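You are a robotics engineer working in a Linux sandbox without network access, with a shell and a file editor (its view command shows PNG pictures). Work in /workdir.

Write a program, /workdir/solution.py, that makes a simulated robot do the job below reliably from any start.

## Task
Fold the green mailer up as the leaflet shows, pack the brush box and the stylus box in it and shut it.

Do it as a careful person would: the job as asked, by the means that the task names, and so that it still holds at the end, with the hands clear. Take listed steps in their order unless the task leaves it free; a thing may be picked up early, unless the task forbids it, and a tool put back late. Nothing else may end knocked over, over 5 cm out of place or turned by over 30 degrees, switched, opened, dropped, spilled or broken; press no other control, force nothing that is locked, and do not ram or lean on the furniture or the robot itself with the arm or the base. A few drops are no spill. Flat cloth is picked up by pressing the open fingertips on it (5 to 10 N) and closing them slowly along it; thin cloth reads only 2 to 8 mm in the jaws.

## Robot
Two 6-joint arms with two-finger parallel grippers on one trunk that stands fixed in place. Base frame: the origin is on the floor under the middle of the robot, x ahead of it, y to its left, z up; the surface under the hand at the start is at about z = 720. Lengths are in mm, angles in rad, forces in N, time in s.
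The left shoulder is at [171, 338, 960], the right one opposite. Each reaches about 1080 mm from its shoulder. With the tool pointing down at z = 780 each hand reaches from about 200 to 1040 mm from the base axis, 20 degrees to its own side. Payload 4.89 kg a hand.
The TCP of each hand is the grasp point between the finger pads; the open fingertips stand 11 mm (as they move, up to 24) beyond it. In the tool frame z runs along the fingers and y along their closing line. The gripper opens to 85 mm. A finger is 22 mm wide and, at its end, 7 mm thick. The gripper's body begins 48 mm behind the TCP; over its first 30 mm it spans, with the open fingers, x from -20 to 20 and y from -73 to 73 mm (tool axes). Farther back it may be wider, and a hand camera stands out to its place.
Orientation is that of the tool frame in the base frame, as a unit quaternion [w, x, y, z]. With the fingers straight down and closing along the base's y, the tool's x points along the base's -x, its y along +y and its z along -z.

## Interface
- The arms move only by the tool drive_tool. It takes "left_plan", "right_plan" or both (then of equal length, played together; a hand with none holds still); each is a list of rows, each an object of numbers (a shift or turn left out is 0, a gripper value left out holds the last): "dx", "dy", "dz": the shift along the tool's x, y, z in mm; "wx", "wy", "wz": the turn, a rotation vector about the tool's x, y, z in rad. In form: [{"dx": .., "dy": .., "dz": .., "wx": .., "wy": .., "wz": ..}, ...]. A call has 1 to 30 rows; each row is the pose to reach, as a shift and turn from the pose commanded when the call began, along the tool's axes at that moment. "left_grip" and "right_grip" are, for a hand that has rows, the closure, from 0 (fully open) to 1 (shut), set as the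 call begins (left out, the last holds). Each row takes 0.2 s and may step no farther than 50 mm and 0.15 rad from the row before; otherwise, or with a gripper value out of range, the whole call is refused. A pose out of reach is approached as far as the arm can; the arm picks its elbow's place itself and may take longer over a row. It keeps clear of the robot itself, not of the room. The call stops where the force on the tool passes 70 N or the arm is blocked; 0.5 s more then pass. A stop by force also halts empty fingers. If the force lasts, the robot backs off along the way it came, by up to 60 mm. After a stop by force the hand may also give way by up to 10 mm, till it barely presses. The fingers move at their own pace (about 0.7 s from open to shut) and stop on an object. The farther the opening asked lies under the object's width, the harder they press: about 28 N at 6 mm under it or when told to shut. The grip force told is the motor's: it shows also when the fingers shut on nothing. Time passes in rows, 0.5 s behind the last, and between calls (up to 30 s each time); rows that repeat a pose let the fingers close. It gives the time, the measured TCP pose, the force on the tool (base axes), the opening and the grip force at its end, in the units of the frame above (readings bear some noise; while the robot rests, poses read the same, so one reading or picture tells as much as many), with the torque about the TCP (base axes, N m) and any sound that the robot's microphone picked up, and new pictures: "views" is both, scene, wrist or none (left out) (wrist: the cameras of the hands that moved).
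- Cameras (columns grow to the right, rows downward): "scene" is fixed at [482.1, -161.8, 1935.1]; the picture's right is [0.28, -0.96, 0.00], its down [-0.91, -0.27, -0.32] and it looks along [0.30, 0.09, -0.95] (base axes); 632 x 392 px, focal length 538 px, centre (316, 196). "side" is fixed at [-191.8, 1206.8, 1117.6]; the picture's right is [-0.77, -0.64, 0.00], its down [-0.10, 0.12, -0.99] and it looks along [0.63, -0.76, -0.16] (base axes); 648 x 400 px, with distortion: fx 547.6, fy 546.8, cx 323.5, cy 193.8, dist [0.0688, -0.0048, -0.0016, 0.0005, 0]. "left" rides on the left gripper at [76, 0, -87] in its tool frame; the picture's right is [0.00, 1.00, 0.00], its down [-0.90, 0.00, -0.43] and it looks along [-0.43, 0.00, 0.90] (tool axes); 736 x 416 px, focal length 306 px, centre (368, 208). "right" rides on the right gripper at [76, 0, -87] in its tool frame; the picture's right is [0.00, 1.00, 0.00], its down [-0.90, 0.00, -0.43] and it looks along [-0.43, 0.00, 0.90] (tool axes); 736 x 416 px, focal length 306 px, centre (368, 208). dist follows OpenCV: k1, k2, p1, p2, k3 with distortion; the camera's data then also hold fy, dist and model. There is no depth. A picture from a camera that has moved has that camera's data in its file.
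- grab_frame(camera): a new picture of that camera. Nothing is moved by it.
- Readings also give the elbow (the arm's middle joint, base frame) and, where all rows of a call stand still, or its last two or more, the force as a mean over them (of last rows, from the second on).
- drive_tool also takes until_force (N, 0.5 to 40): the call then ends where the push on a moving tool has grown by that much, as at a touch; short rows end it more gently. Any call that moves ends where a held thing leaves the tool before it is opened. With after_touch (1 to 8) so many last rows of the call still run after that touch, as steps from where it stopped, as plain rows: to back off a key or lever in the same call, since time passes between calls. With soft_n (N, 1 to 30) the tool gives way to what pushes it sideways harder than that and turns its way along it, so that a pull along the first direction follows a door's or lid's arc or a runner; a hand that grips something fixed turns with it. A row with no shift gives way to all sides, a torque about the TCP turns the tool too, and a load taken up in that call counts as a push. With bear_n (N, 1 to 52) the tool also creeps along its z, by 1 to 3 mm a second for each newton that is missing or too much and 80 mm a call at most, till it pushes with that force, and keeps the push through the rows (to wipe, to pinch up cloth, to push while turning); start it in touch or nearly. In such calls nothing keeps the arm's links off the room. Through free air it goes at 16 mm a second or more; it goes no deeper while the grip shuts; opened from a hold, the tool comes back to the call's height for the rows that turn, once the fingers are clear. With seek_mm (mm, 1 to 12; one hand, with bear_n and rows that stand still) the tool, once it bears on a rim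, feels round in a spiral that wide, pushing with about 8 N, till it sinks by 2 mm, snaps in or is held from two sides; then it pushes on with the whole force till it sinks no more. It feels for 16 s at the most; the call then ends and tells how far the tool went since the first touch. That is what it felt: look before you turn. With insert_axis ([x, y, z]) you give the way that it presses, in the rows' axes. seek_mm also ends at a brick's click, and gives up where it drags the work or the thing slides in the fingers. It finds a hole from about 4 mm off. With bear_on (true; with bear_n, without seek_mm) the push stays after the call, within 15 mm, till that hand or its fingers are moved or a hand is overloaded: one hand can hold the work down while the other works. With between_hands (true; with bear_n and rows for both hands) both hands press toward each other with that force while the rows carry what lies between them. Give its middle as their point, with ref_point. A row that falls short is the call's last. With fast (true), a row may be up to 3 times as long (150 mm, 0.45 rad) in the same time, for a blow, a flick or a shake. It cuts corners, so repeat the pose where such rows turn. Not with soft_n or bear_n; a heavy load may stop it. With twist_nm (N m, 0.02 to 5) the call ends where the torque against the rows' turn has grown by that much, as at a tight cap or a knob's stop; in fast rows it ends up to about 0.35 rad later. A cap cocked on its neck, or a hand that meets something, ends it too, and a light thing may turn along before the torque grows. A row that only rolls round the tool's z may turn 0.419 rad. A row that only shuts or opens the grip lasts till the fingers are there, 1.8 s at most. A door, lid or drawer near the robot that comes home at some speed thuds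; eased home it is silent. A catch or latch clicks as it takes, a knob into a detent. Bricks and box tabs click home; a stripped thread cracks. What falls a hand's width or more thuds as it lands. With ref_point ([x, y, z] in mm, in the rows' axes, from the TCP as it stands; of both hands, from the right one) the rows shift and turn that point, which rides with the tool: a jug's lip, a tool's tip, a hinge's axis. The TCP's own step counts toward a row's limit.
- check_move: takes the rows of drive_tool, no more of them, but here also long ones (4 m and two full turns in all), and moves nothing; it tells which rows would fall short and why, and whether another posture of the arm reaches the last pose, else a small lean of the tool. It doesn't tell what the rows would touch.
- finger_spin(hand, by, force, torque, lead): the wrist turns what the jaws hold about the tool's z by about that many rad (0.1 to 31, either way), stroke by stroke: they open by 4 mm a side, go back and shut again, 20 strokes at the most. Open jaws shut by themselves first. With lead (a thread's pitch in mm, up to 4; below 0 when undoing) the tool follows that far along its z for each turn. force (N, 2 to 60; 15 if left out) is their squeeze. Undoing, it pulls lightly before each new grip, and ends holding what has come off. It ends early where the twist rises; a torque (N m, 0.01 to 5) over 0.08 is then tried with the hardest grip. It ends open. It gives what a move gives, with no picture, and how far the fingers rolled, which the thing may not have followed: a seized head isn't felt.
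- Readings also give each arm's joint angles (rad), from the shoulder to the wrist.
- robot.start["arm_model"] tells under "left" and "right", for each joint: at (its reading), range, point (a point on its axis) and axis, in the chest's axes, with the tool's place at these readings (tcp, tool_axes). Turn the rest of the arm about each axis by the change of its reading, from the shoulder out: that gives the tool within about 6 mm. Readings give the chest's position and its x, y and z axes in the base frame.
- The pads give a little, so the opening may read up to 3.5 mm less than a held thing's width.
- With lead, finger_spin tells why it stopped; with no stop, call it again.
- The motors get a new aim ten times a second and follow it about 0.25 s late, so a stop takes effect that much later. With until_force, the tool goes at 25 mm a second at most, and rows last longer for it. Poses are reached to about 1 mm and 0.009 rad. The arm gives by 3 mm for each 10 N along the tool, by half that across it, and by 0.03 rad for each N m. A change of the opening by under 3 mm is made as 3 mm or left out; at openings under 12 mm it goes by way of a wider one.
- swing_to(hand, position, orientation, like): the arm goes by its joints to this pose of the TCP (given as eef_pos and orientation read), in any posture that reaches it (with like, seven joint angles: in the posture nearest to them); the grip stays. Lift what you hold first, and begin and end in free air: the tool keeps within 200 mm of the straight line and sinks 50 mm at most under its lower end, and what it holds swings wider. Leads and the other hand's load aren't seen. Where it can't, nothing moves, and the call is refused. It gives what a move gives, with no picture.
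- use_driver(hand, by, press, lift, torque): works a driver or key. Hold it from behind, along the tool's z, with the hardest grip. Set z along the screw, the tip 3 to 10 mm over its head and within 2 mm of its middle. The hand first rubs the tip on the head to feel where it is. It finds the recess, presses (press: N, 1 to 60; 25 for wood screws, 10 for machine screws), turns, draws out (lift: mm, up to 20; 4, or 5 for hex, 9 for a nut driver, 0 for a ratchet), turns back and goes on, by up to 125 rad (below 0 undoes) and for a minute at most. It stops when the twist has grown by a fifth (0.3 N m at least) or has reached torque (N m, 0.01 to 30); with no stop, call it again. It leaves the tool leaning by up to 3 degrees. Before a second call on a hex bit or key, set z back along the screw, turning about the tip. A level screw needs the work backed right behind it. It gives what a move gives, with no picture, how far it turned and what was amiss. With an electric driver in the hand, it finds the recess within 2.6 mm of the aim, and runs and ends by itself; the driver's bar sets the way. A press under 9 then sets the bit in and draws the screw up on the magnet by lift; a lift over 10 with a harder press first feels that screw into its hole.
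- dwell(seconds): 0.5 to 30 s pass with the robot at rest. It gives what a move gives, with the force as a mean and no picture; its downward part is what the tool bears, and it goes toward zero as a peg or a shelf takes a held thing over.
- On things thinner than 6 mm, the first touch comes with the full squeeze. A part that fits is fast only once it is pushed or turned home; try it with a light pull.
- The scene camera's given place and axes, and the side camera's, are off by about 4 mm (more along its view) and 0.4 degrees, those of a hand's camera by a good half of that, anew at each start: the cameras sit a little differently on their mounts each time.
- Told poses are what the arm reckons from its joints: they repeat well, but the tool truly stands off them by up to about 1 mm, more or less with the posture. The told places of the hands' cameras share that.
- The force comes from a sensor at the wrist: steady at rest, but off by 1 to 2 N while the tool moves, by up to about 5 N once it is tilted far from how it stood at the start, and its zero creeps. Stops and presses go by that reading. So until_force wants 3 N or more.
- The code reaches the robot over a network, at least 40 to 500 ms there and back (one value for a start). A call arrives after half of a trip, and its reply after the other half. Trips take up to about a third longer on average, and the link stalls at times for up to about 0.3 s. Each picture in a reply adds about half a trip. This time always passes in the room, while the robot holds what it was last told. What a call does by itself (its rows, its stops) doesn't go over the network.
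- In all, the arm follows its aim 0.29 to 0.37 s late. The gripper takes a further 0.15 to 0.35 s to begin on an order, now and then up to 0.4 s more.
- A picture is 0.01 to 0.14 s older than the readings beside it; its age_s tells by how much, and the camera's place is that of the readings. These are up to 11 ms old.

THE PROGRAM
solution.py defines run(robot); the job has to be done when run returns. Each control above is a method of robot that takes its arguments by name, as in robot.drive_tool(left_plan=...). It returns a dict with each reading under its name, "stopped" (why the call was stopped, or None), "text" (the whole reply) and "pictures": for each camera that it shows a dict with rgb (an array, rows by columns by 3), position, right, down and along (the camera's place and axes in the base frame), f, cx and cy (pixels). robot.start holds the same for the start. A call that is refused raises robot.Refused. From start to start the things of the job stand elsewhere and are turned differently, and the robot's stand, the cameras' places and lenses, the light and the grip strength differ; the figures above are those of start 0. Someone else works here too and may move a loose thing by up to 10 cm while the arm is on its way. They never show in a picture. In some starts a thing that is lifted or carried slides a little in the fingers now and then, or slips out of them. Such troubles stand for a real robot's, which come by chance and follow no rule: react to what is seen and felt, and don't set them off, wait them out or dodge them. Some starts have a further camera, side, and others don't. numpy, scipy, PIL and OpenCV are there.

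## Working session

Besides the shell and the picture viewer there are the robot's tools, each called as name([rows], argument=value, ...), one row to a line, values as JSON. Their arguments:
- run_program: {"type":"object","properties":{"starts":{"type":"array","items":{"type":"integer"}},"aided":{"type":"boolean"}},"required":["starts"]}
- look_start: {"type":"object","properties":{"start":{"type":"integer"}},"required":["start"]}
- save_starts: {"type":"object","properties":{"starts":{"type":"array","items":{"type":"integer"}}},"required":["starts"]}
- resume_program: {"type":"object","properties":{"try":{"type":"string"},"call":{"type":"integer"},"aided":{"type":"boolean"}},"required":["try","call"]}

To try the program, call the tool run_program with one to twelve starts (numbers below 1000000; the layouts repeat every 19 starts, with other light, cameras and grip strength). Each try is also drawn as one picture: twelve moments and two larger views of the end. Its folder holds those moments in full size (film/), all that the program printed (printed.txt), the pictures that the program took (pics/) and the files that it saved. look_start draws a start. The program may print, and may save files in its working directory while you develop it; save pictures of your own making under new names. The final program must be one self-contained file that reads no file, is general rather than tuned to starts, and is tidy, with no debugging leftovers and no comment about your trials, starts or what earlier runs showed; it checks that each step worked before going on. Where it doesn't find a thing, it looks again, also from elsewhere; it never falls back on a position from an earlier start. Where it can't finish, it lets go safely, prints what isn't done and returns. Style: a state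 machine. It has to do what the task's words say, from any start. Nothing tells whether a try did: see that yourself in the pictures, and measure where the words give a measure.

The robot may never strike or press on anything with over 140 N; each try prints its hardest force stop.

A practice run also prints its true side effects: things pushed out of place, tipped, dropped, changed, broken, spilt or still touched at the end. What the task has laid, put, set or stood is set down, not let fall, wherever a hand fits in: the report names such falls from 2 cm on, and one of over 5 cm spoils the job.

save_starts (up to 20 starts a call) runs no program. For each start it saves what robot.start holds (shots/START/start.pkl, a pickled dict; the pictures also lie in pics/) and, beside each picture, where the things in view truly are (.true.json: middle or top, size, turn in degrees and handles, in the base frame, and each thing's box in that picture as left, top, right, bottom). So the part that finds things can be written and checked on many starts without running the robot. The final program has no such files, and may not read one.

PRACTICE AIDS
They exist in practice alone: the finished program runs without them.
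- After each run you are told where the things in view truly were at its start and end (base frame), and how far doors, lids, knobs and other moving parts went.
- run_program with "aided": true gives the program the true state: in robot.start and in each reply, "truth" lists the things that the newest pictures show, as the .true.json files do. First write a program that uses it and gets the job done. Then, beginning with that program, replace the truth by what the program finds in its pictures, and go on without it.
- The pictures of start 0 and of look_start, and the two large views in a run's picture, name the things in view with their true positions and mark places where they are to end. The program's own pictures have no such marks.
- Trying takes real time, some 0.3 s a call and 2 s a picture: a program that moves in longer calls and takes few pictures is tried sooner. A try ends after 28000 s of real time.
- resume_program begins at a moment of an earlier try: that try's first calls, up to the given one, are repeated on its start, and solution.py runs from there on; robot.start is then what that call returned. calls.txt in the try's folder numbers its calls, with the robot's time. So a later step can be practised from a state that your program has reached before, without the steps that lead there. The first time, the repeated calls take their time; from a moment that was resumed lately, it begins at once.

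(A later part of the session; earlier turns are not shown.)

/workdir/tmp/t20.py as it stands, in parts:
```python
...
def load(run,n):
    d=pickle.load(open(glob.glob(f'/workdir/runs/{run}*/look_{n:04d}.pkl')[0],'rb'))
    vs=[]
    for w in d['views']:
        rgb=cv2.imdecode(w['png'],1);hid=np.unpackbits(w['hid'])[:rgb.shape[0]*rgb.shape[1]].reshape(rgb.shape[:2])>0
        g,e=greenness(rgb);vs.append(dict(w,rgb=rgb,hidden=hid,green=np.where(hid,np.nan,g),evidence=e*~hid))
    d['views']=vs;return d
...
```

```bash
cd /workdir/dev; cat fold.py pack.py
```

```text
# ---------------------------------------------------------------- folding

WINGS = ("left wing", "right wing")


class Folding(Placing):
    """A crease keeps only a part of a fold, so each panel is bent far beyond its angle and held there for a while."""

    keep = 0.575

    def overbend(self, attempt):
        return min(90 / self.keep + 6 * attempt, 166.0)

    def bear_on_table(self, hand, t):
        """The height over a pose at which the fingers just bear on the table, and the force read in free air."""
        idle, height = self.force(hand), 0.0
        for _ in range(3):
            height -= 2.8
            self.work(**{hand: raised(t, height)}, step=4, rest=3)
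            borne = (self.force(hand) - idle)[2]
            if borne > 3:
                return height + SOFTNESS * (borne - 2.0), idle
        return -1.5, idle

    def lift_edge(self, hand, edge, first, last, seconds, newtons):
        """Butts the fingertips against a panel's cut edge and carries it up by friction, so that it stays raised."""
        first = first if first > 5 else 0.0
        beside = edge(first, -8)
        self.enter(**{hand: [raised(beside, 20), raised(beside, 5)], hand + "_grip": 1}, rest=3)
        height, idle = (-4.0, self.force(hand)) if first else self.bear_on_table(hand, beside)
        self.work(**{hand: raised(beside, height)}, rest=1)
        depth, holding = SOFTNESS * newtons, self.local(OTHER[hand])
        for _ in range(5):
            brace = shift(*(0.45 * depth * beside[:3, 0] * (1, 1, 0))) @ holding
            self.work(**{hand: raised(edge(first, depth), height), OTHER[hand]: brace}, step=4, rest=3)
            push = (self.force(hand) - idle) @ self.aim[hand][:3, 0]
            if push > 0.85 * newtons:
                break
            depth += min(0.45 * (newtons - push), 3.0)
        else:
            raise Trouble("the edge of the card was not felt")
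        way = [raised(edge(a, depth), height) for a in sweep(first, last, 5)[1:]]
        self.work(**{hand: way[0]}, step=2.5)
        self.work(**{hand: way[1:]}, step=5, rest=1)
        self.dwell(seconds)
        self.work(**{hand: edge(last, -8), OTHER[hand]: holding}, step=10)
        self.leave(**{hand: []})

    def bend(self, hand, push, first, last, back_to, seconds=8.0):
        """Pushes a panel over, holds it so that its crease sets, and lets it come back gently."""
        self.work(**{hand: [push(a) for a in sweep(first, last, 12)]}, step=15, rest=1)
        self.dwell(seconds)
        self.work(**{hand: [push(a) for a in sweep(last, back_to, 15)[1:]]}, step=20)

    def lift_lid(self, attempt):
        self.hold("floor from the front")
        angle = 36 + 4 * attempt
        self.lift_edge("left", lid_edge, self.angle("lid"), angle, 5, 12)
        self.box.update(back=0.0, lid=0.4 * angle)
        self.look({"lid": (0, 40)})

    def lift_back(self, attempt):
        """Reaches under the raised lid and pushes it up by its root, which raises the back wall."""
        self.hold("floor from the front")
        way = lid_scoop(self.angle("lid"))
        self.enter(left=way[:1], left_grip=1)
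        self.work(left=way[1:], step=10)
        self.bend("left", lid_push, 62, 105, 50)
        self.box.update(back=105 * self.keep, lid=14.0, tuck=0.0)
        self.leave(left=[shift(-90, 60) @ lid_push(50)])
        self.look({"back": (0, 100), "lid": (0, 90)}, [dict(back=0.0)])

    def lift_front(self, attempt):
        self.hold("floor from the left")
        angle = min(62 + 6 * attempt, 80)
        self.lift_edge("right", front_edge, self.angle("front"), angle, 3, (13, 15, 11)[attempt % 3])
        self.box["front"] = 0.45 * angle
        self.look({"front": (0, 60)})

    def fold_wall(self, wall, angle, seconds=8.0):
        hand, first = ("left", 55) if wall == "back" else ("right", 21)
        self.enter(**{hand: [behind(wall)], hand + "_grip": 1})
        self.bend(hand, lambda a: wall_push(wall, a), first, angle, 70, seconds)
        self.leave(**{hand: [behind(wall)]})

    def fold_front(self, attempt):
        self.hold("floor from the left")
        self.fold_wall("front", self.overbend(attempt))
        self.box.update({"front": 90.0, "left front ear": -20.0, "right front ear": -20.0})
        self.look({"front": (20, 110), "left front ear+right front ear": (-30, 0)})

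    def fold_back(self, attempt):
        self.hold("right flap")
        self.fold_wall("back", self.overbend(attempt))
        self.box.update({"back": 88.0, "lid": 5.0, "left back ear": -6.0, "right back ear": -6.0})
        self.look({"back": (50, 110), "lid": (-20, 40)})

    def hold_front(self, hand):
        """Pinches the front wall, and by it slides the mailer back to where the other hand works best."""
        self.hold("front wall, " + hand)
        self.box["front"] = 90.0
        place = self.work_place if hand == "right" and "left" not in self.facts else WORK_PLACE
        off, turned = self.off_from(place)
        if off > 7 or turned > 3:
            t = self.local(hand)
            self.box.update(x=place[0], y=place[1], yaw=WORK_YAW)
            self.work(**{hand: t}, step=8, swing=0.04, rest=2)
            self.look()

    def fold_ear(self, side, wall, attempt):
        self.hold_front(OTHER[side])
        name = "%s %s ear" % (side, wall)
        first = min(self.angle(name), 60) - 17

        def push(angle):
            return ear_push(side, wall, self.box, angle)
        self.enter(**{side: [aside(side, push(first)), push(first)], side + "_grip": 1})
        self.bend(side, push, first, self.overbend(attempt), 65)
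        self.box[name] = 90.0
        self.leave(**{side: [aside(side, push(65))]})
        self.look({"back": (60, 100), name: (-20, 120)})

    def straighten_back(self, attempt):
        """Pushing the ears in leans the back wall out again, and then their tips stand too high for the side walls."""
        self.hold_front("right")
        self.fold_wall("back", 96 + 3 * attempt, 1 + 4 * attempt)
        self.box["back"] = 85.0
        self.look({"back": (60, 100)})

    def lift_side(self, side, attempt):
        self.hold_front(OTHER[side])
        self.lift_edge(side, side_edge(side), self.angle(side + " outer"), 86, 5 + 4 * attempt, 8.5)
        self.box.update(side_angles(side, 43.0, 0.0, 0.0))
        self.look({side + " outer": (0, 70)})

    def roll_side(self, side, attempt):
        """Stands the outer wall up and rolls the inner wall over the ears, between the two fingers."""
        self.hold_front(OTHER[side])
        clicks, way = self.clicks, [roll_over(side, *stage) for stage in ROLL]
        self.enter(**{side: [shift(SIDES[side] * 35) @ way[0], way[0]], side + "_grip": closure(ROLL[0][3])})
        for stage, t, after in zip(ROLL, way, way[1:] + way[-1:]):
            self.work(**{side: [t, t, t, after], side + "_grip": closure(stage[3] if stage[3] > 10 else 3)}, step=12, rest=1)
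        self.work(**{side: way[-1], side + "_grip": closure(32)}, rest=4)
        self.box.update(side_angles(side, 90.0, 90.0, 90.0))
        self.leave(**{side: [raised(way[-1], 60)]})
        self.see_side(side, clicks)

    def see_side(self, side, clicks):
        if self.clicks > clicks:
            self.settle_side(side)
        self.look(rivals=[] if side in self.facts else [side_angles(side, *a) for a in ((45, 40, 40), (50, 15, 70))])

    def rolled(self, side):
        return self.angle(side + " outer") > 78 and self.angle(side + " top") + self.angle(side + " inner") > 160

    def settle_side(self, side):
        folds = {**side_angles(side, 90.0, 90.0, 90.0), side + " front ear": 90.0, side + " back ear": 90.0}
        if OTHER[side] in self.facts:
            folds.update(front=90.0, back=89.0)
        self.box.update(folds)
        self.settled.update(folds)
        self.facts.add(side)

    def seat_side(self, side, attempt):
        """Presses on the wall's top till the tab clicks into the floor."""
        self.hold_front(OTHER[side])
        clicks, top = self.clicks, shift(SIDES[side] * (0, -2.5, 2.5, 0)[attempt % 4]) @ wall_top(side)
        self.enter(**{side: [raised(top, 20)], side + "_grip": 1})
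        self.press(side, top, min(20 + 10 * attempt, 45))
        self.leave(**{side: [raised(top, 20)]})
        self.see_side(side, clicks)

    def lean_lid(self, degrees, attempt):
        """Bends the lid back by that much beyond the wall; till the sides stand, a back ear keeps the wall up meanwhile."""
        if "back" in self.settled:
            self.hold_front("left")
        else:
            self.hold("back ear")
        back, lid = self.angle("back"), self.angle("lid")
        last = degrees + 8 * attempt
        self.enter(right=[lid_prop(back, lid + 15) @ shift(z=-40), lid_prop(back, lid + 15)], right_grip=1)
        self.bend("right", lambda a: lid_prop(back, -a), -lid - 15, last, 0.6 * last - 25, 6)
        self.box["lid"] = 6 - 0.6 * last
        self.leave(right=[self.local("right") @ shift(z=-40)])
        self.look({"lid": (-60, 20)})
        self.release()

    def lid_under(self, degrees):
        return self.angle("back") + self.angle("lid") < degrees

    def fold_wings(self, attempt):
        """Folds both wings in, and lowers the lid by them till the side walls keep them."""
        self.release()
        if attempt:
            self.settled -= set(WINGS)
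            self.look({"lid": (-40, 95), **dict.fromkeys(WINGS, (0, 90))})
        back, lid = self.angle("back"), self.angle("lid")
        upright, lowered, eased = LID_UPRIGHT - back, 150 + 3 * attempt - back, 135 + 3 * attempt - back
        wings = {h: self.angle(h + " wing") for h in HANDS}

        def both(*stages, away=0.0, newtons=0.0):
            return {h: [pressed(wing_grip(h, back, a, wings[h] + share * (92 - wings[h])) @ shift(z=-away), newtons)
                        for a, share in stages] for h in HANDS}

        def grips(gap):
            return {h + "_grip": closure(gap) for h in HANDS}
        self.enter(**{h: both((lid, 0), away=45)[h] + both((lid, 0))[h] for h in HANDS}, **grips(38), rest=1)
        self.work(**both(*((a, 0) for a in sweep(lid, max(lid, upright)))), step=10)
        lid = max(lid, upright)
        self.work(**both((lid, 0)), **grips(0), rest=6)
        if not all(0.6 < self.gap(h) < 7 for h in HANDS):
            raise Trouble("a wing is not between the fingers")
        self.work(**both(*((a, 0) for a in sweep(lid, upright, 4)), newtons=7), step=10, rest=1)
        self.work(**both(*((upright, s) for s in np.linspace(0, 1, 17)), newtons=7), rest=1)
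        self.work(**both(*((a, 1) for a in sweep(upright, lowered, 4)), newtons=3), rest=1)
        self.dwell(8)
        self.work(**both(*((a, 1) for a in sweep(lowered, eased, 4))))
        ends = {h: wing_grip(h, back, eased, 87) for h in HANDS}
        self.work(**ends, rest=2)
        self.work(**ends, **grips(44), rest=5)
        self.box.update(dict.fromkeys(WINGS, 87.0), lid=eased - 8)
        self.leave(**{h: [t @ shift(z=-110)] for h, t in ends.items()})
        self.look({"lid": (0, 95), **dict.fromkeys(WINGS, (45, 90))})
        if self.wings_in():
            self.box.update(dict.fromkeys(WINGS, 87.0))
            self.settled.update(WINGS)

    def wings_in(self):
        return self.angle("lid") > 29 and all(self.angle(wing) > 72 for wing in WINGS)

    def fold_tuck(self, attempt):
        """Butts the tuck's end edge toward the lid's hinge and sweeps it round its crease."""
        self.hold("back wall")
        back, lid, tuck = map(self.angle, ("back", "lid", "tuck"))
        self.enter(right=[raised(tuck_end(back, lid, tuck, -18), 20), tuck_end(back, lid, tuck, -12)], right_grip=1, rest=2)
        idle, depth = self.force("right"), 0.0
        for depth in (0.0, 2.5, 5.0, 7.5) if tuck < 15 else ():
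            self.work(right=tuck_end(back, lid, tuck, depth), step=5, rest=2)
            if (self.force("right") - idle) @ self.aim["right"][:3, 0] > 10:
                break
        lids = lambda a: np.interp(a, (tuck, tuck + 25), (lid, 136 - back))
        self.work(right=[tuck_end(back, lids(a), a, np.interp(a, (0, 30, 80), (depth + 1, depth + 2, 1))) for a in sweep(tuck, 112, 6)], step=6, rest=1)
        self.dwell(5)
        self.work(right=[tuck_end(back, 136 - back, a) for a in sweep(112, 60, 12)] + [tuck_end(back, 136 - back, 60, -15)], step=10)
        self.box.update(lid=130 - back, tuck=66.0)
        self.leave(right=[raised(tuck_end(back, 136 - back, 60, -25), 50)])
        self.look({"lid": (0, 95), "tuck": (0, 120)})

    def shut_lid(self, attempt):
        """Leads the tuck in behind the front wall and presses the lid down level."""
        self.hold("back wall")
        back, lid, tuck = map(self.angle, ("back", "lid", "tuck"))
        entered = 159 - back
        if lid < 72 or tuck < 88:
            way = [straddle(back, lid, a) for a in sweep(tuck - 15, 122)]
            self.enter(right=[raised(way[0], 15)], right_grip=closure(STRADDLE))
            self.work(right=way + [straddle(back, a, 122) for a in sweep(lid, entered, 4)], step=8)
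            self.work(right=[lid_press(back, entered + 1, lean) for lean in sweep(40, -18)], step=8)
        else:
            entered = lid - 8
            self.enter(right=[lid_press(back, entered, back + entered - 180)], right_grip=closure(STRADDLE))
        way = [lid_press(back, a, back + a - 180) for a in sweep(entered + 2, 182.5 + attempt - back, 3)]
        self.work(right=way, step=4, until_force=20, rest=1)
        self.dwell(5)
        self.box.update(lid=180 - back, tuck=90.0)
        self.leave(right=[])
        self.release()
        self.go(left=rear_pose(), left_grip=0, rest=2, views="wrist")
        gape = lid_gape(corrected(self.views("left")[0], self.box), floor_pose(self.box))
        self.leave(left=[])
        self.box.update(lid=180 - back - gape, tuck=90 + gape)
        if gape < 3:
            self.facts.add("shut")
        elif gape > 20:
            self.look({"lid": (0, 75), "tuck": (0, 120)}, [dict(lid=55.0, tuck=70.0)])


# ---------------------------------------------------------------- packing

PARKING = {BRUSH: ((670, -400), (650, -480), (770, -450)), STYLUS: ((635, 330), (635, 410), (720, 360))}
GRIP_DEPTH = 13.0


def item_pose(item, y, lean, height):
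    """The tool pose that has an item in the mailer, its lowest edge at that height over the floor."""
    axes = stance(0 if item.across else -90, lean, -90)
    middle = (0, y, CARD + height + (item.size[2] * abs(axes[2, 2]) + item.size[1] * abs(axes[1, 2])) / 2)
    return tip_at(middle + axes[:, 2] * (GRIP_DEPTH - item.size[2] / 2), axes, item.size[item.across])


class Job(Folding):
    """All the steps."""

    def grasp_pose(self, item):
        """The fingers on two sides of an item, with the camera toward the robot."""
        hand, (x, y, yaw), width = item.hand, self.items[item], item.size[item.across]
        shoulder = bearing(self.arms[hand].points[0] - (x, y, 0))
        camera = wrap(2 * (yaw + 90 * (1 - item.across) - shoulder)) / 2 + shoulder
        height = self.level.get(hand, TABLE) + item.size[2] - GRIP_DEPTH

        def build(lean, toward):
            axes = stance(camera, lean, toward)
            return standing(x, y, height - min(sag(axes, width), 3.0), axes, width)
        return self.within_reach(hand, build, camera if abs(wrap(camera - shoulder)) < 55 else None)

    def holds_item(self, item):
        return self.last[item.hand + "_grip_force"] > 6 and self.gap(item.hand) > item.size[item.across] - 6

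    def find_again(self, item):
        self.items.pop(item, None)
        for attempt in range(4):
            self.find_items(attempt, [item])
            if item in self.items:
                return
        raise Trouble("the %s is nowhere to be seen" % item.name)

    def approach(self, item):
        """Brings the open fingers close over an item, looking at it on the way; tells whether it has stayed where it was."""
        hand = item.hand
        for distance in (105, 38):
            near = self.grasp_pose(item) @ shift(z=-distance)
            way = [near]
            if np.linalg.norm((near - self.aim[hand])[:2, 3]) > 120:
                way = [self.lifted(hand, 245), self.nearer(hand, near @ shift(z=-145)), near]
            self.travel(**{hand: way, hand + "_grip": closure(item.size[item.across] + 20)}, rest=2, views="wrist")
            place = self.spot(self.views(hand)[0], item)
            if place is None:
                self.move(**{hand: [self.lifted(hand, 100), self.lifted(hand, 245)]})
                self.find_again(item)
                return False
            off, self.items[item] = place - self.items[item], place
            if np.linalg.norm(off[:2]) > 0.3 * distance or abs(wrap(2 * off[2])) > 25:
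                return False
        return True

    def take(self, item):
        """Picks an item up from the table; gives the pose in which it was gripped."""
        hand = item.hand
        if item not in self.items:
            self.find_again(item)
        if not any(self.approach(item) for _ in range(4)):
            raise Trouble("the %s does not stay in sight" % item.name)
        t = self.grasp_pose(item)
        self.move(**{hand: t @ shift(z=-30)})
        if self.move(**{hand: t}, step=5, until_force=7):
            raise Trouble("a finger met something beside the " + item.name)
        self.move(**{hand: t, hand + "_grip": closure(item.size[item.across] - 4)}, rest=5)
        self.carried = item
        self.carry(item, [t @ shift(z=-15), t @ shift(z=-40)], step=12)
        return t

    def carry(self, item, way, step=30.0):
        """Moves an item through free air, and makes sure that it is still in the fingers."""
        way = [self.aim[item.hand], *way]
        stopped = self.move(**{item.hand: [t for a, b in zip(way, way[1:]) for t in passage(item.hand, a, b)]}, step=step, rest=1)
        if stopped or not self.holds_item(item):
            self.carried = None
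            self.items.pop(item, None)
            raise Trouble("the %s is not in the fingers" % item.name)

    def set_down(self, item, t, margin=8.0):
        """Lowers an item to a pose, or till it touches, and opens the fingers."""
        hand = item.hand
        self.move(**{hand: t}, step=5, until_force=7, rest=1)
        self.move(**{hand: self.aim[hand], hand + "_grip": closure(item.size[item.across] + margin)}, rest=5)
        self.carried = None
        self.items.pop(item, None)

    def park(self, item):
        """Moves an item to a free place near the robot."""
        spots = [s for s in PARKING[item] if "calibrated" in self.facts or not self.in_the_way(item, np.array([*s, self.items[item][2]]))]
        t = self.take(item)
        place = np.array([*(spots or PARKING[item])[0], self.items[item][2]])
        t = shift(*(place - self.items[item])[:2]) @ t
        self.carry(item, [raised(t, 35)])
        self.set_down(item, raised(t, -1), 16.0)
        self.move(**{item.hand: t @ shift(z=-105)}, rest=2, views="wrist")
        if (seen := self.spot(self.views(item.hand)[0], item)) is None:
            raise Trouble("the %s does not lie where it was put" % item.name)
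        self.items[item] = seen

    def obstacles(self):
        return [item for item, place in self.items.items() if self.in_the_way(item, place)]

    def clear_the_way(self, attempt):
        self.park(self.obstacles()[0])

    def peek(self, item):
        """Looks into the mailer, and notes whether an item is in it; gives its place there if it lies flat and free."""
        hand = item.hand
        self.go(**{hand: peek_pose(hand)}, rest=2, views="wrist")
        view = self.views(hand)[0]
        if share_inside(corrected(view, self.box), item, self.floor()) > 0.3:
            self.facts.add(item)
        place = self.spot(view, item, CARD)
        return None if place is None else (*apply(np.linalg.inv(self.floor()), (*place[:2], 0))[:2], place[2] - self.box["yaw"])

    def pack(self, item, attempt):
        self.release()
        hand, s = item.hand, SIDES[item.hand]
        if attempt:
            self.stand_back(OTHER[hand])
            self.peek(item)
            self.leave(**{hand: []})
            if item in self.facts:
                return
        self.find_again(item)
        if self.grasp_pose(item)[2, 2] > -0.99:
            self.park(item)
        self.take(item)
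        self.go(**{OTHER[hand]: look_pose(OTHER[hand])}, rest=2, views="wrist")
        self.box = self.measure(self.views(OTHER[hand]), self.box, {}, 10.0)[0]
        self.stand_back(OTHER[hand])
        t = item_pose(item, 12, 10, 6) if item is BRUSH else item_pose(item, min(self.room, 13) - 25, 0, 1)
        over = t @ shift(z=-78)
        round_lid = shift(225 * s, np.clip(tip_of(self.local(hand))[1], 0, 160)) @ over
        self.carry(item, self.floor(hand) @ np.array([shift(z=-40) @ round_lid, shift(170 * s, 0, -15) @ over, shift(150 * s) @ over, over]))
        self.carry(item, [self.floor(hand) @ t @ shift(z=-20)], step=12)
        self.set_down(item, self.floor(hand) @ t, 6.0)
        self.work(**{hand: [t @ shift(z=-25), t @ shift(z=-110)]}, step=20)
        self.peek(item)
        self.leave(**{hand: []})
        self.look()

    def make_room(self, attempt):
        """Pushes the brush box to the back wall, so that the stylus box and the tuck fit in front of it."""
        self.stand_back("left")
        x, y, _ = self.peek(BRUSH) or (0.0, 12.0, 0.0)
        start = standing(x, max(y - 38, -29.0), CARD + 5, stance(0, -5, -90))
        self.go(right=raised(start, 120), right_grip=1)
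        self.work(right=raised(start, 37))
        self.work(right=[start, standing(x, 2 + 2 * attempt, CARD + 5, stance(0, 6, -90))], step=5, until_force=10, rest=1)
        end = self.local("right")
        self.work(right=[shift(y=-4) @ end, shift(0, -8, 110) @ end], step=20)
        place = self.peek(BRUSH)
        self.room = place[1] - 18 - 52 * abs(math.sin(math.radians(place[2]))) if place else tip_of(end)[1] + 9
        self.leave(right=[])
        self.look()

    def recover(self):
        """Lets go of everything, draws both hands clear and finds the mailer again."""
        self.sync(*HANDS)
        if self.carried:
            hand = self.carried.hand
            self.set_down(self.carried, raised(self.aim[hand], TABLE - tip_of(self.aim[hand])[2]))
        self.held = None
        pinching = {h + "_grip": closure(self.gap(h) + 25) for h in HANDS if self.gap(h) > 0.6 and self.last[h + "_grip_force"] > 6}
        self.move(**self.aim, **pinching, rest=4)
        self.move(**{h: self.nearer(h, t @ shift(z=-np.clip(TABLE + 245 - tip_of(t)[2], 0, 70))) for h, t in self.aim.items()}, step=15)
        self.move(**{h: self.lifted(h, 245) for h in HANDS})
        if "found" in self.facts:
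            self.leave(left=[], right=[])
            upright = {n for n in PANELS if ("front" in n or "back" in n) and self.angle(n) > 70}
            self.look({n: (-40, 120) for n in PANELS if n in self.box and n not in self.settled | upright}, slack=10.0)
```

```bash
cd /workdir/dev; cat paths.py hand.py arm.py; cat dry.py | head -120
```

```text
# ---------------------------------------------------------------- fingertip paths, in the mailer's frame

BACK_X, FRONT_X = -20.0, 50.0
WING_EDGE = (-92.0, 197.8)
LID_UPRIGHT = 92.0
LEADING = (-11, 0)


def on_panel(name, angles, x, y, z=0.0):
    """Where a point of the flat blank is at these fold angles; z is 0 on the outside and CARD on the inside."""
    return apply(panel_poses(angles)[name], (x, y, z))


def sweep(first, last, step=8.0):
    return np.linspace(first, last, 2 + int(abs(last - first) // step))


def ramp(share, sideways=30.0):
    """The left hand's stance behind the lid: leaning away from it, and sideways toward its own shoulder."""
    return turn((1, 0, 0), -45 * share)[:3, :3] @ stance(90, sideways * share, 180)


def at_edge(panel, angles, point, outward, depth=0.0, lean=None):
    """Shut fingers with their tips' corner on a panel's cut edge, pressed that deep into it; upright unless leaned."""
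    t = panel_poses(angles)[panel]
    lean = sum(angles.values()) if lean is None else lean
    return t @ tip_at((*point, 0.3) - depth * heading(outward), stance(outward, lean, outward), spot=LEADING)


def lid_edge(angle, depth):
    return at_edge("left wing", dict(lid=angle), WING_EDGE, 109, depth)


def front_edge(angle, depth):
    return at_edge("front", dict(front=angle), (FRONT_X, -LID_Y), -90, depth)


def side_edge(side):
    s = SIDES[side]
    return lambda angle, depth: at_edge(side + " inner", side_angles(side, angle, 0, 0), (s * END_X, -20), 90 - 90 * s, depth)


def lid_push(angle, y=LID_Y + 7, bend=16.0):
    """The fingertips under the lid, near its left edge."""
    return tip_at(on_panel("lid", dict(back=angle, lid=bend), -67, y), ramp(1, 45), spot=LEADING)


def lid_scoop(rest):
    """Shut fingers come in under the raised far edge of the left wing, reach under the lid and slide down to its root."""
    first, last = pose(axes=stance(109, 28, 109)), pose(axes=ramp(1, 45))
    way = []
    for angle, share, under in ((0, 0, 0), (3, 0.25, 1), (6, 0.55, 4), (9, 0.85, 9), (11, 1, 15), (12, 1, 23)):
        edge = on_panel("lid", dict(back=angle, lid=rest + 0.65 * angle), *WING_EDGE)
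        if not way:
            start = (edge[2] - 12) / math.cos(math.radians(28))
        way.append(tip_at(edge, blend(first, last, share)[:3, :3], spot=LEADING) @ shift(z=start + under))
    return [shift(*(16 * heading(109))) @ way[0]] + way + [lid_push(a, y, rest + b) for a, y, b in ((17, 165, 9), (25, 145, 11), (36, 128, 9), (50, 117, 4))]


def wall_push(name, angle):
    """The fingertips on the outside of the front or back wall, standing at that angle."""
    share = np.clip((170 - angle) / 48, 0, 1)
    if name == "back":
        return tip_at(on_panel(name, {name: angle}, BACK_X, WALL_Y + 47), ramp(share), spot=LEADING)
    return tip_at(on_panel(name, {name: angle}, FRONT_X, -WALL_Y - 47), stance(-90, 5 + 30 * share, -90), spot=LEADING)


def look_pose(hand):
    """High on the hand's own side, with the whole mailer in the camera's view."""
    outward = -90 + 64 * SIDES[hand]
    return tip_at(150 * heading(outward) + 290 * UP, stance(outward, 13, outward))


def rest_pose(hand):
    """Out of the other arm's way."""
    return shift(x=130 * SIDES[hand]) @ look_pose(hand)


def peek_pose(hand):
    """The camera over the open mailer."""
    return tip_at((-25 * SIDES[hand], -12, 200), stance(90 - 90 * SIDES[hand]))


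def rear_pose():
    """The left camera behind the mailer, looking over its lid."""
    return tip_at((0, 75, 165), stance(90, 28, 90))


def slanted(s, outward, backward):
    """The camera toward the front, the hand leaning out to its side and then toward the back."""
    return turn((1, 0, 0), -backward)[:3, :3] @ stance(-90, outward, 90 - 90 * s)


def ear_push(side, wall, angles, angle):
    """The fingertips low on the outside of an ear that stands at that angle."""
    s, w, name = SIDES[side], (1 if wall == "back" else -1), "%s %s ear" % (side, wall)
    panel = panel_poses({**angles, name: angle})[name]
    if wall == "back":
        axes, height = slanted(s, np.interp(angle, (-25, 15, 40, 90, 158), (33, 45, 45, 38, 16)), np.interp(angle, (0, 50, 90, 158), (2, -10, -26, -32))), 15
    else:
        axes, height = slanted(s, 15, np.interp(angle, (60, 130), (-10, 0))), 26
    t = touching(apply(panel, (s * (EAR_X + np.interp(angle, (30, 80), (41, 34))), w * (WALL_Y + height), 0)), -panel[:3, 2], axes)
    return raised(t, max(0.0, 6 - tip_of(t)[2] + sag(axes)))


def side_angles(side, outer, top, inner):
    return {side + " outer": outer, side + " top": top, side + " inner": inner}


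ROLL_Y = -10.0
ROLL = ((47, 0, 45, 76), (70, 0, 45, 76), (90, 5, 45, 76), (90, 25, 45, 85), (90, 48, 43, 85), (90, 75, 33, 70),
        (90, 95, 22, 59), (90, 120, 10, 48), (90, 143, 2, 35), (90, 162, 0, 23), (90, 174, 0, 14), (90, 180, 0, 9.5))


def roll_over(side, outer, bend, lean, gap):
    """The inner finger on a side flap's inner wall, turned over by that bend; the outer finger backs the outer wall."""
    s, top = SIDES[side], min(bend, 90)
    panel = panel_poses(side_angles(side, outer, top, bend - top))[side + " inner"]
    axes = slanted(s, lean, -5)
    corners = np.array([(0, -np.sign(s * axes[0, 1]) * (gap / 2 + y), z) for y, z in ((0, 0), (6.5, 0), (12.5, -7.5))]) @ axes.T
    nearest = corners[np.argmax(corners @ panel[:3, 2] + (1e-3, 0, 0))]
    return tip_at(apply(panel, (s * (INNER_X + 42), ROLL_Y, 0)) - nearest, axes, gap)


def wall_top(side):
    """Shut fingers upright on the top of a side wall."""
    return tip_at((SIDES[side] * 84, -8, 63), slanted(SIDES[side], 0, -12))


def lid_prop(back, lid):
    """The fingertips on the inside of the lid, to lean it back."""
    panel = panel_poses(dict(back=back, lid=lid))["lid"]
    axes = slanted(1, 18, np.interp(back + lid, (35, 105), (0, -42)))
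    return touching(apply(panel, (20, LID_Y + 78, CARD)), panel[:3, 2], axes)


def wing_grip(side, back, lid, wing):
    """The fingers on both faces of a wing, pointing along the lid toward its root, but never leaning far back."""
    s = SIDES[side]
    panel = panel_poses({"back": back, "lid": lid, side + " wing": wing})[side + " wing"]
    t = panel @ tip_at((s * (WING_X + 26), LID_Y + 66, MID), axes_of((0, -1, 0), (s, 0, 0)))
    return turn((1, 0, 0), max(0.0, LID_UPRIGHT - 6 - back - lid), tip_of(t)) @ t


def tuck_end(back, lid, tuck, depth=0.0):
    """The side of the shut fingers on the tuck's end edge, pressed that deep toward the lid's hinge."""
    axes = slanted(1, 15, np.interp(back + lid + tuck, (132, 172, 212, 242), (34, 30, 15, -5)))
    edge = on_panel("tuck", dict(back=back, lid=lid, tuck=tuck), 0, END_Y)
    return tip_at(edge - depth * axes[:, 0], axes, spot=LEADING) @ shift(z=14)


STRADDLE = 28.0


def straddle(back, lid, tuck):
    """The front finger on the outside of the tuck, the other over the lid, the hand leaning to the front."""
    point = on_panel("tuck", dict(back=back, lid=lid, tuck=tuck), 0, TUCK_Y + 27)
    return tip_at(point, stance(0, back + lid - 118 + 0.15 * (122 - tuck), -90), STRADDLE, (0, STRADDLE / 2))


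def lid_press(back, lid, lean):
    """The rear one of the straddling fingers on the lid."""
    point = on_panel("lid", dict(back=back, lid=lid), 0, TUCK_Y - 27)
    return tip_at(point, stance(0, lean, -90), STRADDLE, (0, -STRADDLE / 2))


def behind(name):
    """Where the fingers come down clear of a wall that leans outward."""
    return shift(y=105) @ wall_push(name, 55) if name == "back" else shift(y=-30) @ wall_push(name, 21)


def aside(side, t):
    """Out beside the ears and wings, where the fingers can rise freely."""
    return tip_at((SIDES[side] * 178, tip_of(t)[1], 40), slanted(SIDES[side], 15, -12))


Hold = namedtuple("Hold", "hand pose way gap newtons pinch")


def build_holds():
    """Ways to keep the mailer in place: the touching pose, the poses that lead to it, the opening and the downward force."""
    def pressing(hand, t, newtons, gap=0.0):
        return Hold(hand, t, [raised(t, 25)], gap, newtons, False)

    floor = standing(5, 24, CARD, slanted(-1, 35, -3))
    behind_wall = tip_at((0, WALL_Y + MID - 3, 53), stance(90, 40, 90), 70, LEADING)
    ear = tip_at(on_panel("left back ear", {"back": 89, "left back ear": 90}, -EAR_X - 33, 100.5, MID), stance(-70, 31, -90))
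    over_wall = tip_at((0, WALL_Y + 55, 120), stance(90, 15, 90), 70)
    holds = {
        "floor from the front": pressing("right", standing(-25, -24, CARD, stance(0, 48, -90)), 30),
        "floor from the left": Hold("left", floor, [floor @ shift(z=-90), floor @ shift(z=-20)], 0, 42, False),
        "right flap": pressing("right", tip_at((172, 0, CARD), stance(0, 15, 0), 72, (11, 0)), 35, 72),
        "back ear": Hold("left", ear, [ear @ shift(z=-70), raised(ear, 14)], 0, 28, False),
        "back wall": Hold("left", behind_wall, [over_wall, shift(0, 28, 20) @ behind_wall, shift(y=11) @ behind_wall], 70, 0, False),
    }
    for hand, s in SIDES.items():
        wall = tip_at((33 * s, -WALL_Y, 32), stance(90 - 90 * s, 25, 90 - 90 * s))
        holds["front wall, " + hand] = Hold(hand, wall, [wall @ shift(z=-50)], 30, 8, True)
    return holds


HOLDS = build_holds()


# ---------------------------------------------------------------- hand poses

OUTWARD = {"left": 90.0, "right": -90.0}
SOFTNESS = 0.37


def heading(degrees):
    return np.array([math.cos(math.radians(degrees)), math.sin(math.radians(degrees)), 0.0])


def bearing(v):
    return math.degrees(math.atan2(v[1], v[0]))


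def wrap(degrees, middle=0.0):
    return (degrees - middle + 180) % 360 - 180 + middle


def stance(camera, lean=0.0, toward=0.0):
    """Fingers down with the camera on that bearing, then the hand leaned over toward a bearing."""
    return turn(heading(toward + 90), lean)[:3, :3] @ axes_of(-UP, heading(camera))


def tip_at(point, axes, gap=0.0, spot=(0.0, 0.0)):
    """The tool pose that has a spot (tool x, y) of the fingertips' end plane at a point."""
    return pose(np.asarray(point, float) - axes @ (*spot, tip_length(gap)), axes)


def tip_of(t, gap=0.0):
    return apply(t, (0, 0, tip_length(gap)))


def sag(axes, gap=0.0):
    """How far the fingertips' lowest corner lies under their middle."""
    return 11 * abs(axes[2, 0]) + (gap / 2 + 6.5) * abs(axes[2, 1])


def standing(x, y, height, axes, gap=0.0):
    """Fingers over a place, their lowest corner at that height."""
    return tip_at((x, y, height + sag(axes, gap)), axes, gap)


def touching(point, normal, axes):
    """Shut fingertips against a face, in front of a point of it."""
    pads, backs = gripper_parts(0)[:2]
    corners = np.vstack([p[p[:, 2] > tip_length(0) - 8] * (1, s, 1) for p in (pads, backs) for s in (-1, 1)]) - (0, 0, tip_length(0))
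    return tip_at(point - normal * (corners @ axes.T @ normal).min(), axes)


def closure(gap):
    return float(np.clip(1 - gap / 85, 0, 1))


def pressed(t, newtons):
    """The command that bears straight down with that force, from a pose that just touches."""
    return raised(t, -SOFTNESS * newtons)


def raised(t, height):
    return shift(z=height) @ t


def passage(hand, a, b):
    """Poses from a to b that roll the wrist the way round that its joint allows."""
    def split(t):
        tilt = np.cross(-UP, t[:3, 2])
        tilt *= math.acos(np.clip(-t[2, 2], -1, 1)) / max(np.linalg.norm(tilt), 1e-9)
        camera = bearing(Rotation.from_rotvec(-tilt).apply(t[:3, 0]))
        return np.r_[tip_of(t), tilt, wrap(camera, OUTWARD[hand] * 1.65)]

    ends = split(a), split(b)
    way = []
    for s in np.linspace(0, 1, 2 + int(abs(ends[1][6] - ends[0][6]) // 45))[1:]:
        v = ends[0] + s * (ends[1] - ends[0])
        way.append(tip_at(v[:3], Rotation.from_rotvec(v[3:6]).as_matrix() @ stance(v[6])))
    return way


# ---------------------------------------------------------------- the arms

def tip_length(gap):
    """How far the fingertips stand beyond the TCP."""
    return 24.2 - 0.92 * (57.15 - math.sqrt(57.15 ** 2 - (gap / 2 - 5) ** 2))


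def gripper_parts(gap):
    """The gripper as the corners of convex parts, in the tool frame."""
    tip, pad = tip_length(gap), gap / 2
    knuckle = (63 + 10 * gap / 85, -66 - 24 * gap / 85)

    def block(x, corners, x0=0.0):
        return np.array([(x0 + s * x, y, z) for s in (-1, 1) for y, z in corners], float)

    def drum(radius, near, far):
        return np.array([(radius * math.cos(a), radius * math.sin(a), z) for a in np.arange(16) * math.pi / 8 for z in (near, far)])

    finger = [block(11, [(pad, tip), (pad + 6.5, tip), (pad + 6.5, tip - 38), (pad, tip - 38)]),
              block(8.5, [(pad + 6, tip - 7.5), (pad + 12.5, tip - 7.5), (pad + 13, tip - 40), (pad + 6, tip - 40)]),
              block(13.5, [(pad + 1, tip - 38), (pad + 14, tip - 38), (pad + 30, tip - 53), (pad + 25, tip - 62), (pad + 1, tip - 52)]),
              block(7, [(pad + 18, tip - 50), (pad + 30, tip - 50), knuckle, (40, -95), (25, -80)]),
              block(20, [(pad + 2, tip - 44), (pad + 14, tip - 48), (20, -90), (6, -85)])]
    return finger + [p * (1, -1, 1) for p in finger] + [
        block(16, [(-28, -49), (28, -49), (43, -85), (38, -106), (-38, -106), (-43, -85)]),
        drum(38, -103, -200), drum(52, -195, -295),
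        block(12, [(-18, -84), (18, -84), (18, -124), (-18, -124)], -47),
        block(19, [(-16, -85), (16, -85), (16, -118), (-16, -118)], 82),
        block(17, [(-8, -103), (8, -103), (8, -128), (-8, -128)], 52)]


class Arm:
    """One arm's kinematics."""

    def __init__(self, model, chest):
        self.at, self.range = np.array(model["at"]), np.array(model["range"])
        self.joints = [i for i, axis in enumerate(model["axis"]) if any(axis)]
        self.axes, self.points = np.array(model["axis"]), np.array(model["point"]) + chest
        self.tool = pose(np.array(model["tcp"]) + chest, np.array(model["tool_axes"]).T)

    def forward(self, q):
        t, axes, points = np.eye(4), [], []
        for i in self.joints:
            axes.append(t[:3, :3] @ self.axes[i])
            points.append(apply(t, self.points[i]))
            t = t @ turn(self.axes[i], math.degrees(q[i] - self.at[i]), self.points[i])
        return t @ self.tool, np.array(axes), np.array(points)

    def reaches(self, goal):
        """Whether the tool can stand at a pose, rolled as it may be, with the elbow still bent."""
        q = self.at.copy()
        for _ in range(40):
            t, axes, points = self.forward(q)
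            miss = np.r_[(goal - t)[:3, 3] / 300, (goal - t)[:3, 2]]
            if np.linalg.norm(miss) < 2e-3:
                return q[3] > 0.3
            slopes = np.vstack([np.cross(axes, t[:3, 3] - points).T / 300, np.cross(axes, t[:3, 2]).T])
            change = np.linalg.solve(slopes.T @ slopes + 1e-3 * np.eye(6), slopes.T @ miss)
            q[self.joints] += change * min(1.0, 0.4 / abs(change).max())
            q = np.clip(q, *self.range.T)
        return False
# kinematic dry run of solution.py: catches code errors, row limits, unreachable rows and near misses in travel()
import sys,pickle,io,contextlib,os,json,glob,traceback
exec(''.join(open(f'/workdir/dev/{n}.py').read() for n in('core','model','see','arm','hand','paths','job','blank','fold','pack','machine','fake')))
np.set_printoptions(precision=1, suppress=True, linewidth=200)
R=Rotation
ST=int(sys.argv[1]);QUICK=len(sys.argv)>2
S=pickle.load(open(f'/workdir/shots/{ST}/start.pkl','rb'))
TRUE={}
for f in glob.glob(f'/workdir/shots/{ST}/pics/*.true.json'):
    t=json.load(open(f));t=t.get('things',t) if isinstance(t,dict) else t
    TRUE.update({x['name']:x for x in t})
err=lambda *a:print(*a)
def fit(views,state,free,reaches=None):return dict(state),{n:(10,10) for n in PANELS}
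Bench.look=lambda s,*a,**k:None
Bench.measure=lambda s,v,st,*a,**k:(dict(st),1)
_views=Bench.views
Bench.views=lambda s,*c:_views(s,*c) if 'found' not in s.facts else [dict(S['pictures'][k],camera=k) for k in c]
PLACE={i:np.array([*x['centre'][:2],x['yaw']+(0 if x['size'][0]>x['size'][1] else 90)],float) for i in(BRUSH,STYLUS) for n,x in TRUE.items() if i.name in n}
Placing.spot=lambda s,v,i,base=0:PLACE[i].copy() if not base else np.array([*apply(s.floor(),(0,30,0))[:2],s.box['yaw']])
def share_inside(*a):return 1
def lid_gape(*a):return 0
_sd=Job.set_down
def _set_down(s,i,t,*a):
    PLACE[i][:2]=tip_of(t)[:2];return _sd(s,i,t,*a)
Job.set_down=_set_down
CUR=[None,None];STATE=['']
_tr=Bench.travel
def _travel(s,*a,**k):
    CUR[:]=s,'<'.join(f.name for f in traceback.extract_stack()[::-1] if f.name not in('go','_travel','<module>','run','act'))
    try:return _tr(s,*a,**k)
    finally:CUR[0]=None
Bench.travel=_travel
def _press(s,h,t,n=0):
    s.work(**{h:t});s.clicks+=STATE[0].startswith('seat')
Bench.press=_press
_bs=build_states
def build_states(job):
    d.job=job
    def wrapd(st):
        def act(a):
            STATE[0]=st.name;st.act(a)
            if st.name=='calibrate the cameras':job.box.update(x=job.box['x']+5,y=job.box['y']+4,yaw=job.box['yaw']+2)
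            if st.name=='lift the front wall':job.box.update(x=job.box['x']+2,y=job.box['y']+4,yaw=job.box['yaw']+3)
        return st._replace(act=act)
    return [wrapd(s) for s in _bs(job)]
def seg(a,b,c,e):
    s=np.linspace(0,1,14)[:,None];return np.linalg.norm((a+s*(b-a))[:,None]-(c+s*(e-c))[None],axis=2).min()
class Dry:
    class Refused(Exception):pass
    def __init__(s):
        s.start=S;s.r=dict(S);s.t=0;s.n=0
        s.arms={h:Arm(S['arm_model'][h],np.array(S['chest position'])) for h in HANDS}
        s.q={h:np.array(S[h+'_joint angles']) for h in s.arms}
        s.T={h:pose(S[h+'_eef_pos'],R.from_quat(np.roll(S[h+'_orientation'],-1)).as_matrix()) for h in s.arms}
    def out(s,**k):
        r=dict(s.r,time_s=s.t,stopped=None,text='',pictures={});r.update(k)
        for h,T in s.T.items():
            r[h+'_eef_pos']=list(T[:3,3]);r[h+'_orientation']=list(np.roll(R.from_matrix(T[:3,:3]).as_quat(),1));r[h+'_joint angles']=list(s.q[h])
            low=apply(T,gripper_parts(r[h+'_finger_gap'])[0])[:,2].min()
            r[h+'_wrist_force']=[0,0,max(0,722-low)*2.7];r[h+'_grip_force']=20
            if any(f.name=='lift_edge' for f in traceback.extract_stack()) and k.get('push'):r[h+"_wrist_force"]=T[:3,0]*22+(0,0,5)
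            if r[h+'_finger_gap']==0:r[h+'_finger_gap']=2
        return r
    def links(s,h):
        t,ax,p=s.arms[h].forward(s.q[h]);return [(p[2],p[3],55),(p[3],p[4],50),(p[4],apply(t,(0,0,-200)),52),(apply(t,(0,0,-200)),apply(t,(0,0,-60)),45)]
    def drive_tool(s,**k):
        s.n+=1;n=0;log={};qs={};tag=f'{STATE[0]} call {s.n}'
        for h in s.T:
            rows=k.get(h+'_plan')
            if not rows:continue
            assert 1<=len(rows)<=30 and n in(0,len(rows));n=len(rows);a=s.T[h];p=a;bad=0;log[h]=[];qs[h]=[];low=999
            if h+'_grip' in k:assert 0<=k[h+'_grip']<=1;s.r[h+'_finger_gap']=85*(1-k[h+'_grip'])
            for w in rows:
                b=a@pose([w.get(x,0) for x in('dx','dy','dz')],R.from_rotvec([w.get(x,0) for x in('wx','wy','wz')]).as_matrix())
                assert np.linalg.norm(b[:3,3]-p[:3,3])<=50 and np.linalg.norm(rotvec(p,b))<=.15
                q=s.arms[h].inverse(b,s.q[h]);p=b;log[h].append(b)
                if q is None:bad+=1
                else:s.q[h]=q;low=min(low,s.arms[h].forward(q)[2][3][2])
                qs[h].append(s.q[h])
            if low<835:err(f'{tag} {h}: forearm end at {low:.0f}')
            if bad:err(f'{tag} {h}: {bad}/{n} rows out of reach, end {p[:3,3].round()} q {s.q[h].round(1)}')
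            s.T[h]=p
        near=(999,)
        for i in range(n):
            for h in qs:s.q[h]=qs[h][i]
            near=min(near,min((round(seg(a,b,c,e)-r1-r2),j,m,i) for j,(a,b,r1) in enumerate(s.links('left')) for m,(c,e,r2) in enumerate(s.links('right'))))
        if near[0]<30:err(f'{tag}: arms {near}')
        if CUR[0] and not QUICK:
            g=CUR[0];Mi=np.linalg.inv(g.floor());worst={}
            for i in range(n):
                P={h:Mi@(log[h][i] if h in log else s.T[h]) for h in s.T};gp={h:s.r[h+'_finger_gap'] for h in s.T}
                for h in log:
                    for nm,(dd,part) in clear(P[h],gp[h],g.box,5).items():
                        if nm not in('table','floor') or dd<-1.5:worst[h[0],nm]=min(worst.get((h[0],nm),(99,)),(round(dd),part,i))
                if np.linalg.norm(P['left'][:3,3]-P['right'][:3,3])<330:
                    dd,part=hh(P['left'],gp['left'],P['right'],gp['right'])
                    if dd<20:worst['HH']=min(worst.get('HH',(99,)),(round(dd),part,i))
            if worst:err(f'{tag} {CUR[1]} rows {n}:',str(worst).replace("'",""))
        s.t+=.2*n+.9
        fr=[f.name for f in traceback.extract_stack()]
        return s.out(stopped='touch' if 'feel_table' in fr else None,push=len(log)==2)
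    def grab_frame(s,camera):return s.out(pictures={camera:S['pictures'][camera]})
    def dwell(s,seconds):s.t+=seconds;return s.out()
def _feel(s,h):s.move(**{h:raised(s.aim[h],-8)});return 720.
Placing.feel_table=_feel
d=Dry()
run(d)
print('dry',ST,d.n,'calls',round(d.t),'s')
```

```bash
cd /workdir; ls; ls tries 2>/dev/null | tail -20; cat dev/tr.sh; cd dev; ./tr.sh 44_20 "place the blank" "calibrate" 220 | head -70
```

```text
__pycache__
dev
pics
runs
shots
solution.py
start0
tmp
#!/bin/sh
# tr.sh 35_7 [from-regex] [to-regex] [width]: trace excerpt; without regex only states and looks
d=$(ls -d /workdir/runs/$(printf %03d ${1%_*})_start$(case $1 in *_*) echo ${1#*_};; *) echo '*';; esac) | head -1)
if [ -z "$2" ]; then grep -E "^(==|  look|!!)" $d/trace.txt | cut -c1-${4:-220}; else sed -n "/$2/,/${3:-^XXX}/p" $d/trace.txt | grep -v " views:" | sed 's/<[a-z_]*:[0-9]*\(<[a-z_:0-9<]*\)\? / /; s/; the commanded pose.*//; s/stopped in //' | cut -c1-${4:-200}; fi
== place the blank #1 call 10 t26
11 t29.9 place_blank:1112 L16 p[152.7  67.6 109.4] f[ 0.9 -0.3 -0.2] g0.0 R16 p[-151.9  -67.3  110.4] f[ 0.1 -0.3 -0.2] g0.0
  look(0.1s) 11: x=828(-1.4) y=85(+2.6) yaw=84(+0.1)
12 t31.9 place_blank:1112 L4 p[152.4  67.2  44.8] f[ 0.2 -0.4  0. ] g0.0 R4 p[-151.5  -66.9   45.3] f[0.8 0.3 0.1] g0.0
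  look(0.1s) 12: x=828(-0.6) y=85(+1.7) yaw=84(-0.2)
13 t33.2 place_blank:1118 L1 p[152.4  66.8   8.2] f[-0.1 -0.8 -0.2] g0.0 R1 p[-151.3  -67.3    8.5] f[ 0.9 -0.3  0.4] g0.0
14 t35.6 feel_table:1102 L11 p[152.3  66.9   0. ] f[-0.3 -0.5  0.2] g0.0 STOP row 9 (left hand): the force on the tool changed by as much as was asked
15 t38.1 feel_table:1102 R11 p[-151.3  -67.1    0.2] f[ 0.6 -0.3  0.5] g0.0 STOP row 9 (right hand): the force on the tool changed by as much as was asked
16 t39.8 place_blank:1125 L4 p[145.8  61.6   0. ] f[2.3 2.2 5.5] g0.0 R4 p[-145.6  -62.     0.2] f[-2.  -1.7  3.4] g0.0
17 t46.7 place_blank:1126 L30 p[ 30.7 -31.2   0.3] f[1.6 3.  5.6] g0.0 R30 p[-254.4  104.4    0. ] f[-1.2 -3.2  4.6] g0.0
18 t50.4 place_blank:1126 L14 p[ -40.1 -104.2    2.8] f[ 2.3 -0.2  5.6] g0.0 R14 p[-184.4  177.3    0. ] f[-4.3 -0.7  6.4] g0.0
19 t52.2 place_blank:1128 L5 p[152.   67.3 112.4] f[ 0.3 -0.6 -1.5] g0.0 R5 p[-151.4  -67.7  109.9] f[-0.1  0.3 -1.3] g0.0
  look(0.1s) 19: x=774(+2.3) y=-19(+2.5) yaw=-1(+0.1)
== place the blank #2 call 19 t52
20 t58.8 place_blank:1112 L27 p[-151.6   67.4  109.8] f[0.8 0.1 0. ] g0.0 R27 p[152.1 -67.4 111.7] f[-1.3  0.5 -0.5] g0.0
  look(0.1s) 20: x=774(-1.0) y=-19(-0.9) yaw=-1(-0.3)
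21 t60.7 place_blank:1112 L4 p[-152.6   67.5   44.9] f[0.8 0.  0.2] g0.0 R4 p[152.3 -67.4  46.1] f[-0.2  0.2 -0.3] g0.0
  look(0.1s) 21: x=774(-1.4) y=-19(-0.6) yaw=-1(-0.2)
22 t62.1 place_blank:1118 L1 p[-152.3   67.6    8.2] f[ 0.8  0.  -0.4] g0.0 R1 p[151.9 -67.4   9.5] f[-0.2  0.4 -0.3] g0.0
23 t64.0 place_blank:1125 L5 p[-146.1   62.     0. ] f[-1.6  2.6  4.3] g0.0 R5 p[146.2 -62.    1.1] f[ 1.  -2.   3.4] g0.0
24 t70.9 place_blank:1126 L30 p[-82.7 151.9  -0.1] f[4.2 0.4 6. ] g0.0 R30 p[ -28.7 -159.9   -0.1] f[3.1 1.1 5.3] g0.0
25 t72.6 place_blank:1126 L4 p[-120.6  150.3    0. ] f[4.1 1.  5.6] g0.0 R4 p[ -65.8 -161.3    0.1] f[3.4 1.5 5.2] g0.0
26 t74.5 place_blank:1128 L5 p[-152.4   67.3  110.3] f[-0.1  0.4 -0.7] g0.0 R5 p[152.2 -66.7 109.6] f[ 0.   1.2 -0.3] g0.0
  look(0.5s) 27: x=847(-1.8) y=1(+0.9) yaw=-22(-0.1)
== place the blank #3 call 27 t74
28 t78.0 place_blank:1112 L8 p[-151.8   67.5  110.2] f[ 0.3  0.1 -0.4] g0.0 R8 p[152.  -67.1 112.4] f[-1.4 -0.5 -0.1] g0.0
  look(0.1s) 28: x=847(-1.3) y=1(-0.3) yaw=-21(-0.3)
29 t79.9 place_blank:1112 L4 p[-152.2   67.2   45.1] f[ 0.3  0.8 -0.1] g0.0 R4 p[151.2 -65.7  47.1] f[-2.7  1.9  2.2] g0.0
  look(0.1s) 29: x=847(-1.5) y=1(-0.3) yaw=-21(-0.3)
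30 t81.3 place_blank:1118 L1 p[-152.6   67.5    8. ] f[0.5 0.9 0.1] g0.0 R1 p[151.4 -63.6  15.6] f[-7.2  3.8 10. ] g0.0
31 t83.2 place_blank:1125 L5 p[-145.6   61.4    0. ] f[-2.3  1.9  3.3] g0.0 R5 p[146.7 -61.2   1.4] f[ 0.9 -1.6  3.6] g0.0
32 t90.2 place_blank:1126 L30 p[-215.1   56.3    0. ] f[3.3 1.9 4.8] g0.0 R30 p[ -52.5 -215.3    0. ] f[3.1 1.2 5.1] g0.0
33 t91.4 place_blank:1126 L2 p[-226.4   51.1   -0.1] f[4.  1.7 5.4] g0.0 R2 p[ -63.8 -220.    -0.2] f[3.3 1.3 5.3] g0.0
34 t93.3 place_blank:1128 L5 p[-151.9   67.4  110.1] f[ 0.4  0.8 -0.5] g0.0 R5 p[151.8 -67.2 109.9] f[ 0.5 -0.1 -0.9] g0.0
  look(0.5s) 35: x=847(-1.8) y=1(+0.8) yaw=-22(-0.1)
== place the blank #4 call 35 t93
36 t96.7 place_blank:1112 L8 p[-152.1   67.3  110.4] f[ 0.7  0.8 -0.7] g0.0 R8 p[152.6 -67.5 112.5] f[-0.8 -1.  -0.1] g0.0
  look(0.1s) 36: x=847(-1.9) y=1(+0.1) yaw=-22(-0.2)
37 t98.7 place_blank:1112 L4 p[-152.4   67.3   44.2] f[ 0.8  1.2 -0.9] g0.0 R4 p[152.3 -67.3  46.3] f[-0.4  0.1 -0.2] g0.0
  look(0.1s) 37: x=847(-1.8) y=1(-0.1) yaw=-22(-0.2)
38 t100.2 place_blank:1118 L1 p[-152.5   67.5    8. ] f[ 0.8  0.5 -0.4] g0.0 R1 p[152.  -66.6  11.4] f[-2.6  0.   3. ] g0.0
39 t102.1 place_blank:1125 L5 p[-145.6   61.8    0. ] f[-1.1  2.4  3.6] g0.0 R5 p[146.4 -61.6   1.7] f[ 2.3 -2.2  4.6] g0.0
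40 t109.0 place_blank:1126 L30 p[-215.1   56.2   -0.1] f[2.9 3.2 5. ] g0.0 R30 p[ -51.8 -215.7    0.1] f[3.6 0.2 4.6] g0.0
41 t110.3 place_blank:1126 L2 p[-226.2   51.3    0. ] f[3.2 2.2 5.4] g0.0 R2 p[ -63.5 -221.    -0.1] f[ 3.2 -0.   5.4] g0.0
42 t112.2 place_blank:1128 L5 p[-152.7   67.6  110. ] f[ 0.2  0.9 -0.6] g0.0 R5 p[152.6 -67.4 110. ] f[-0.1  0.4 -0.8] g0.0
  look(0.1s) 42: x=685(-1.5) y=-19(+1.6) yaw=-56(-0.1)
== calibrate the cameras #1 call 42 t112
```

```bash
cd /workdir; python3 - <<'E'
import json,glob
for st in range(19):
    T={}
    for f in glob.glob(f'shots/{st}/pics/*.true.json'):
        t=json.load(open(f));t=t.get('things',t) if isinstance(t,dict) else t
        T.update({x['name']:x for x in t})
    print(st,[(n[:14],[round(v) for v in x.get('centre',x.get('top'))[:2]],round(x['yaw'])) for n,x in T.items()])
E
```

```text
Traceback (most recent call last):
  File "<stdin>", line 7, in <module>
KeyError: 'yaw'
```

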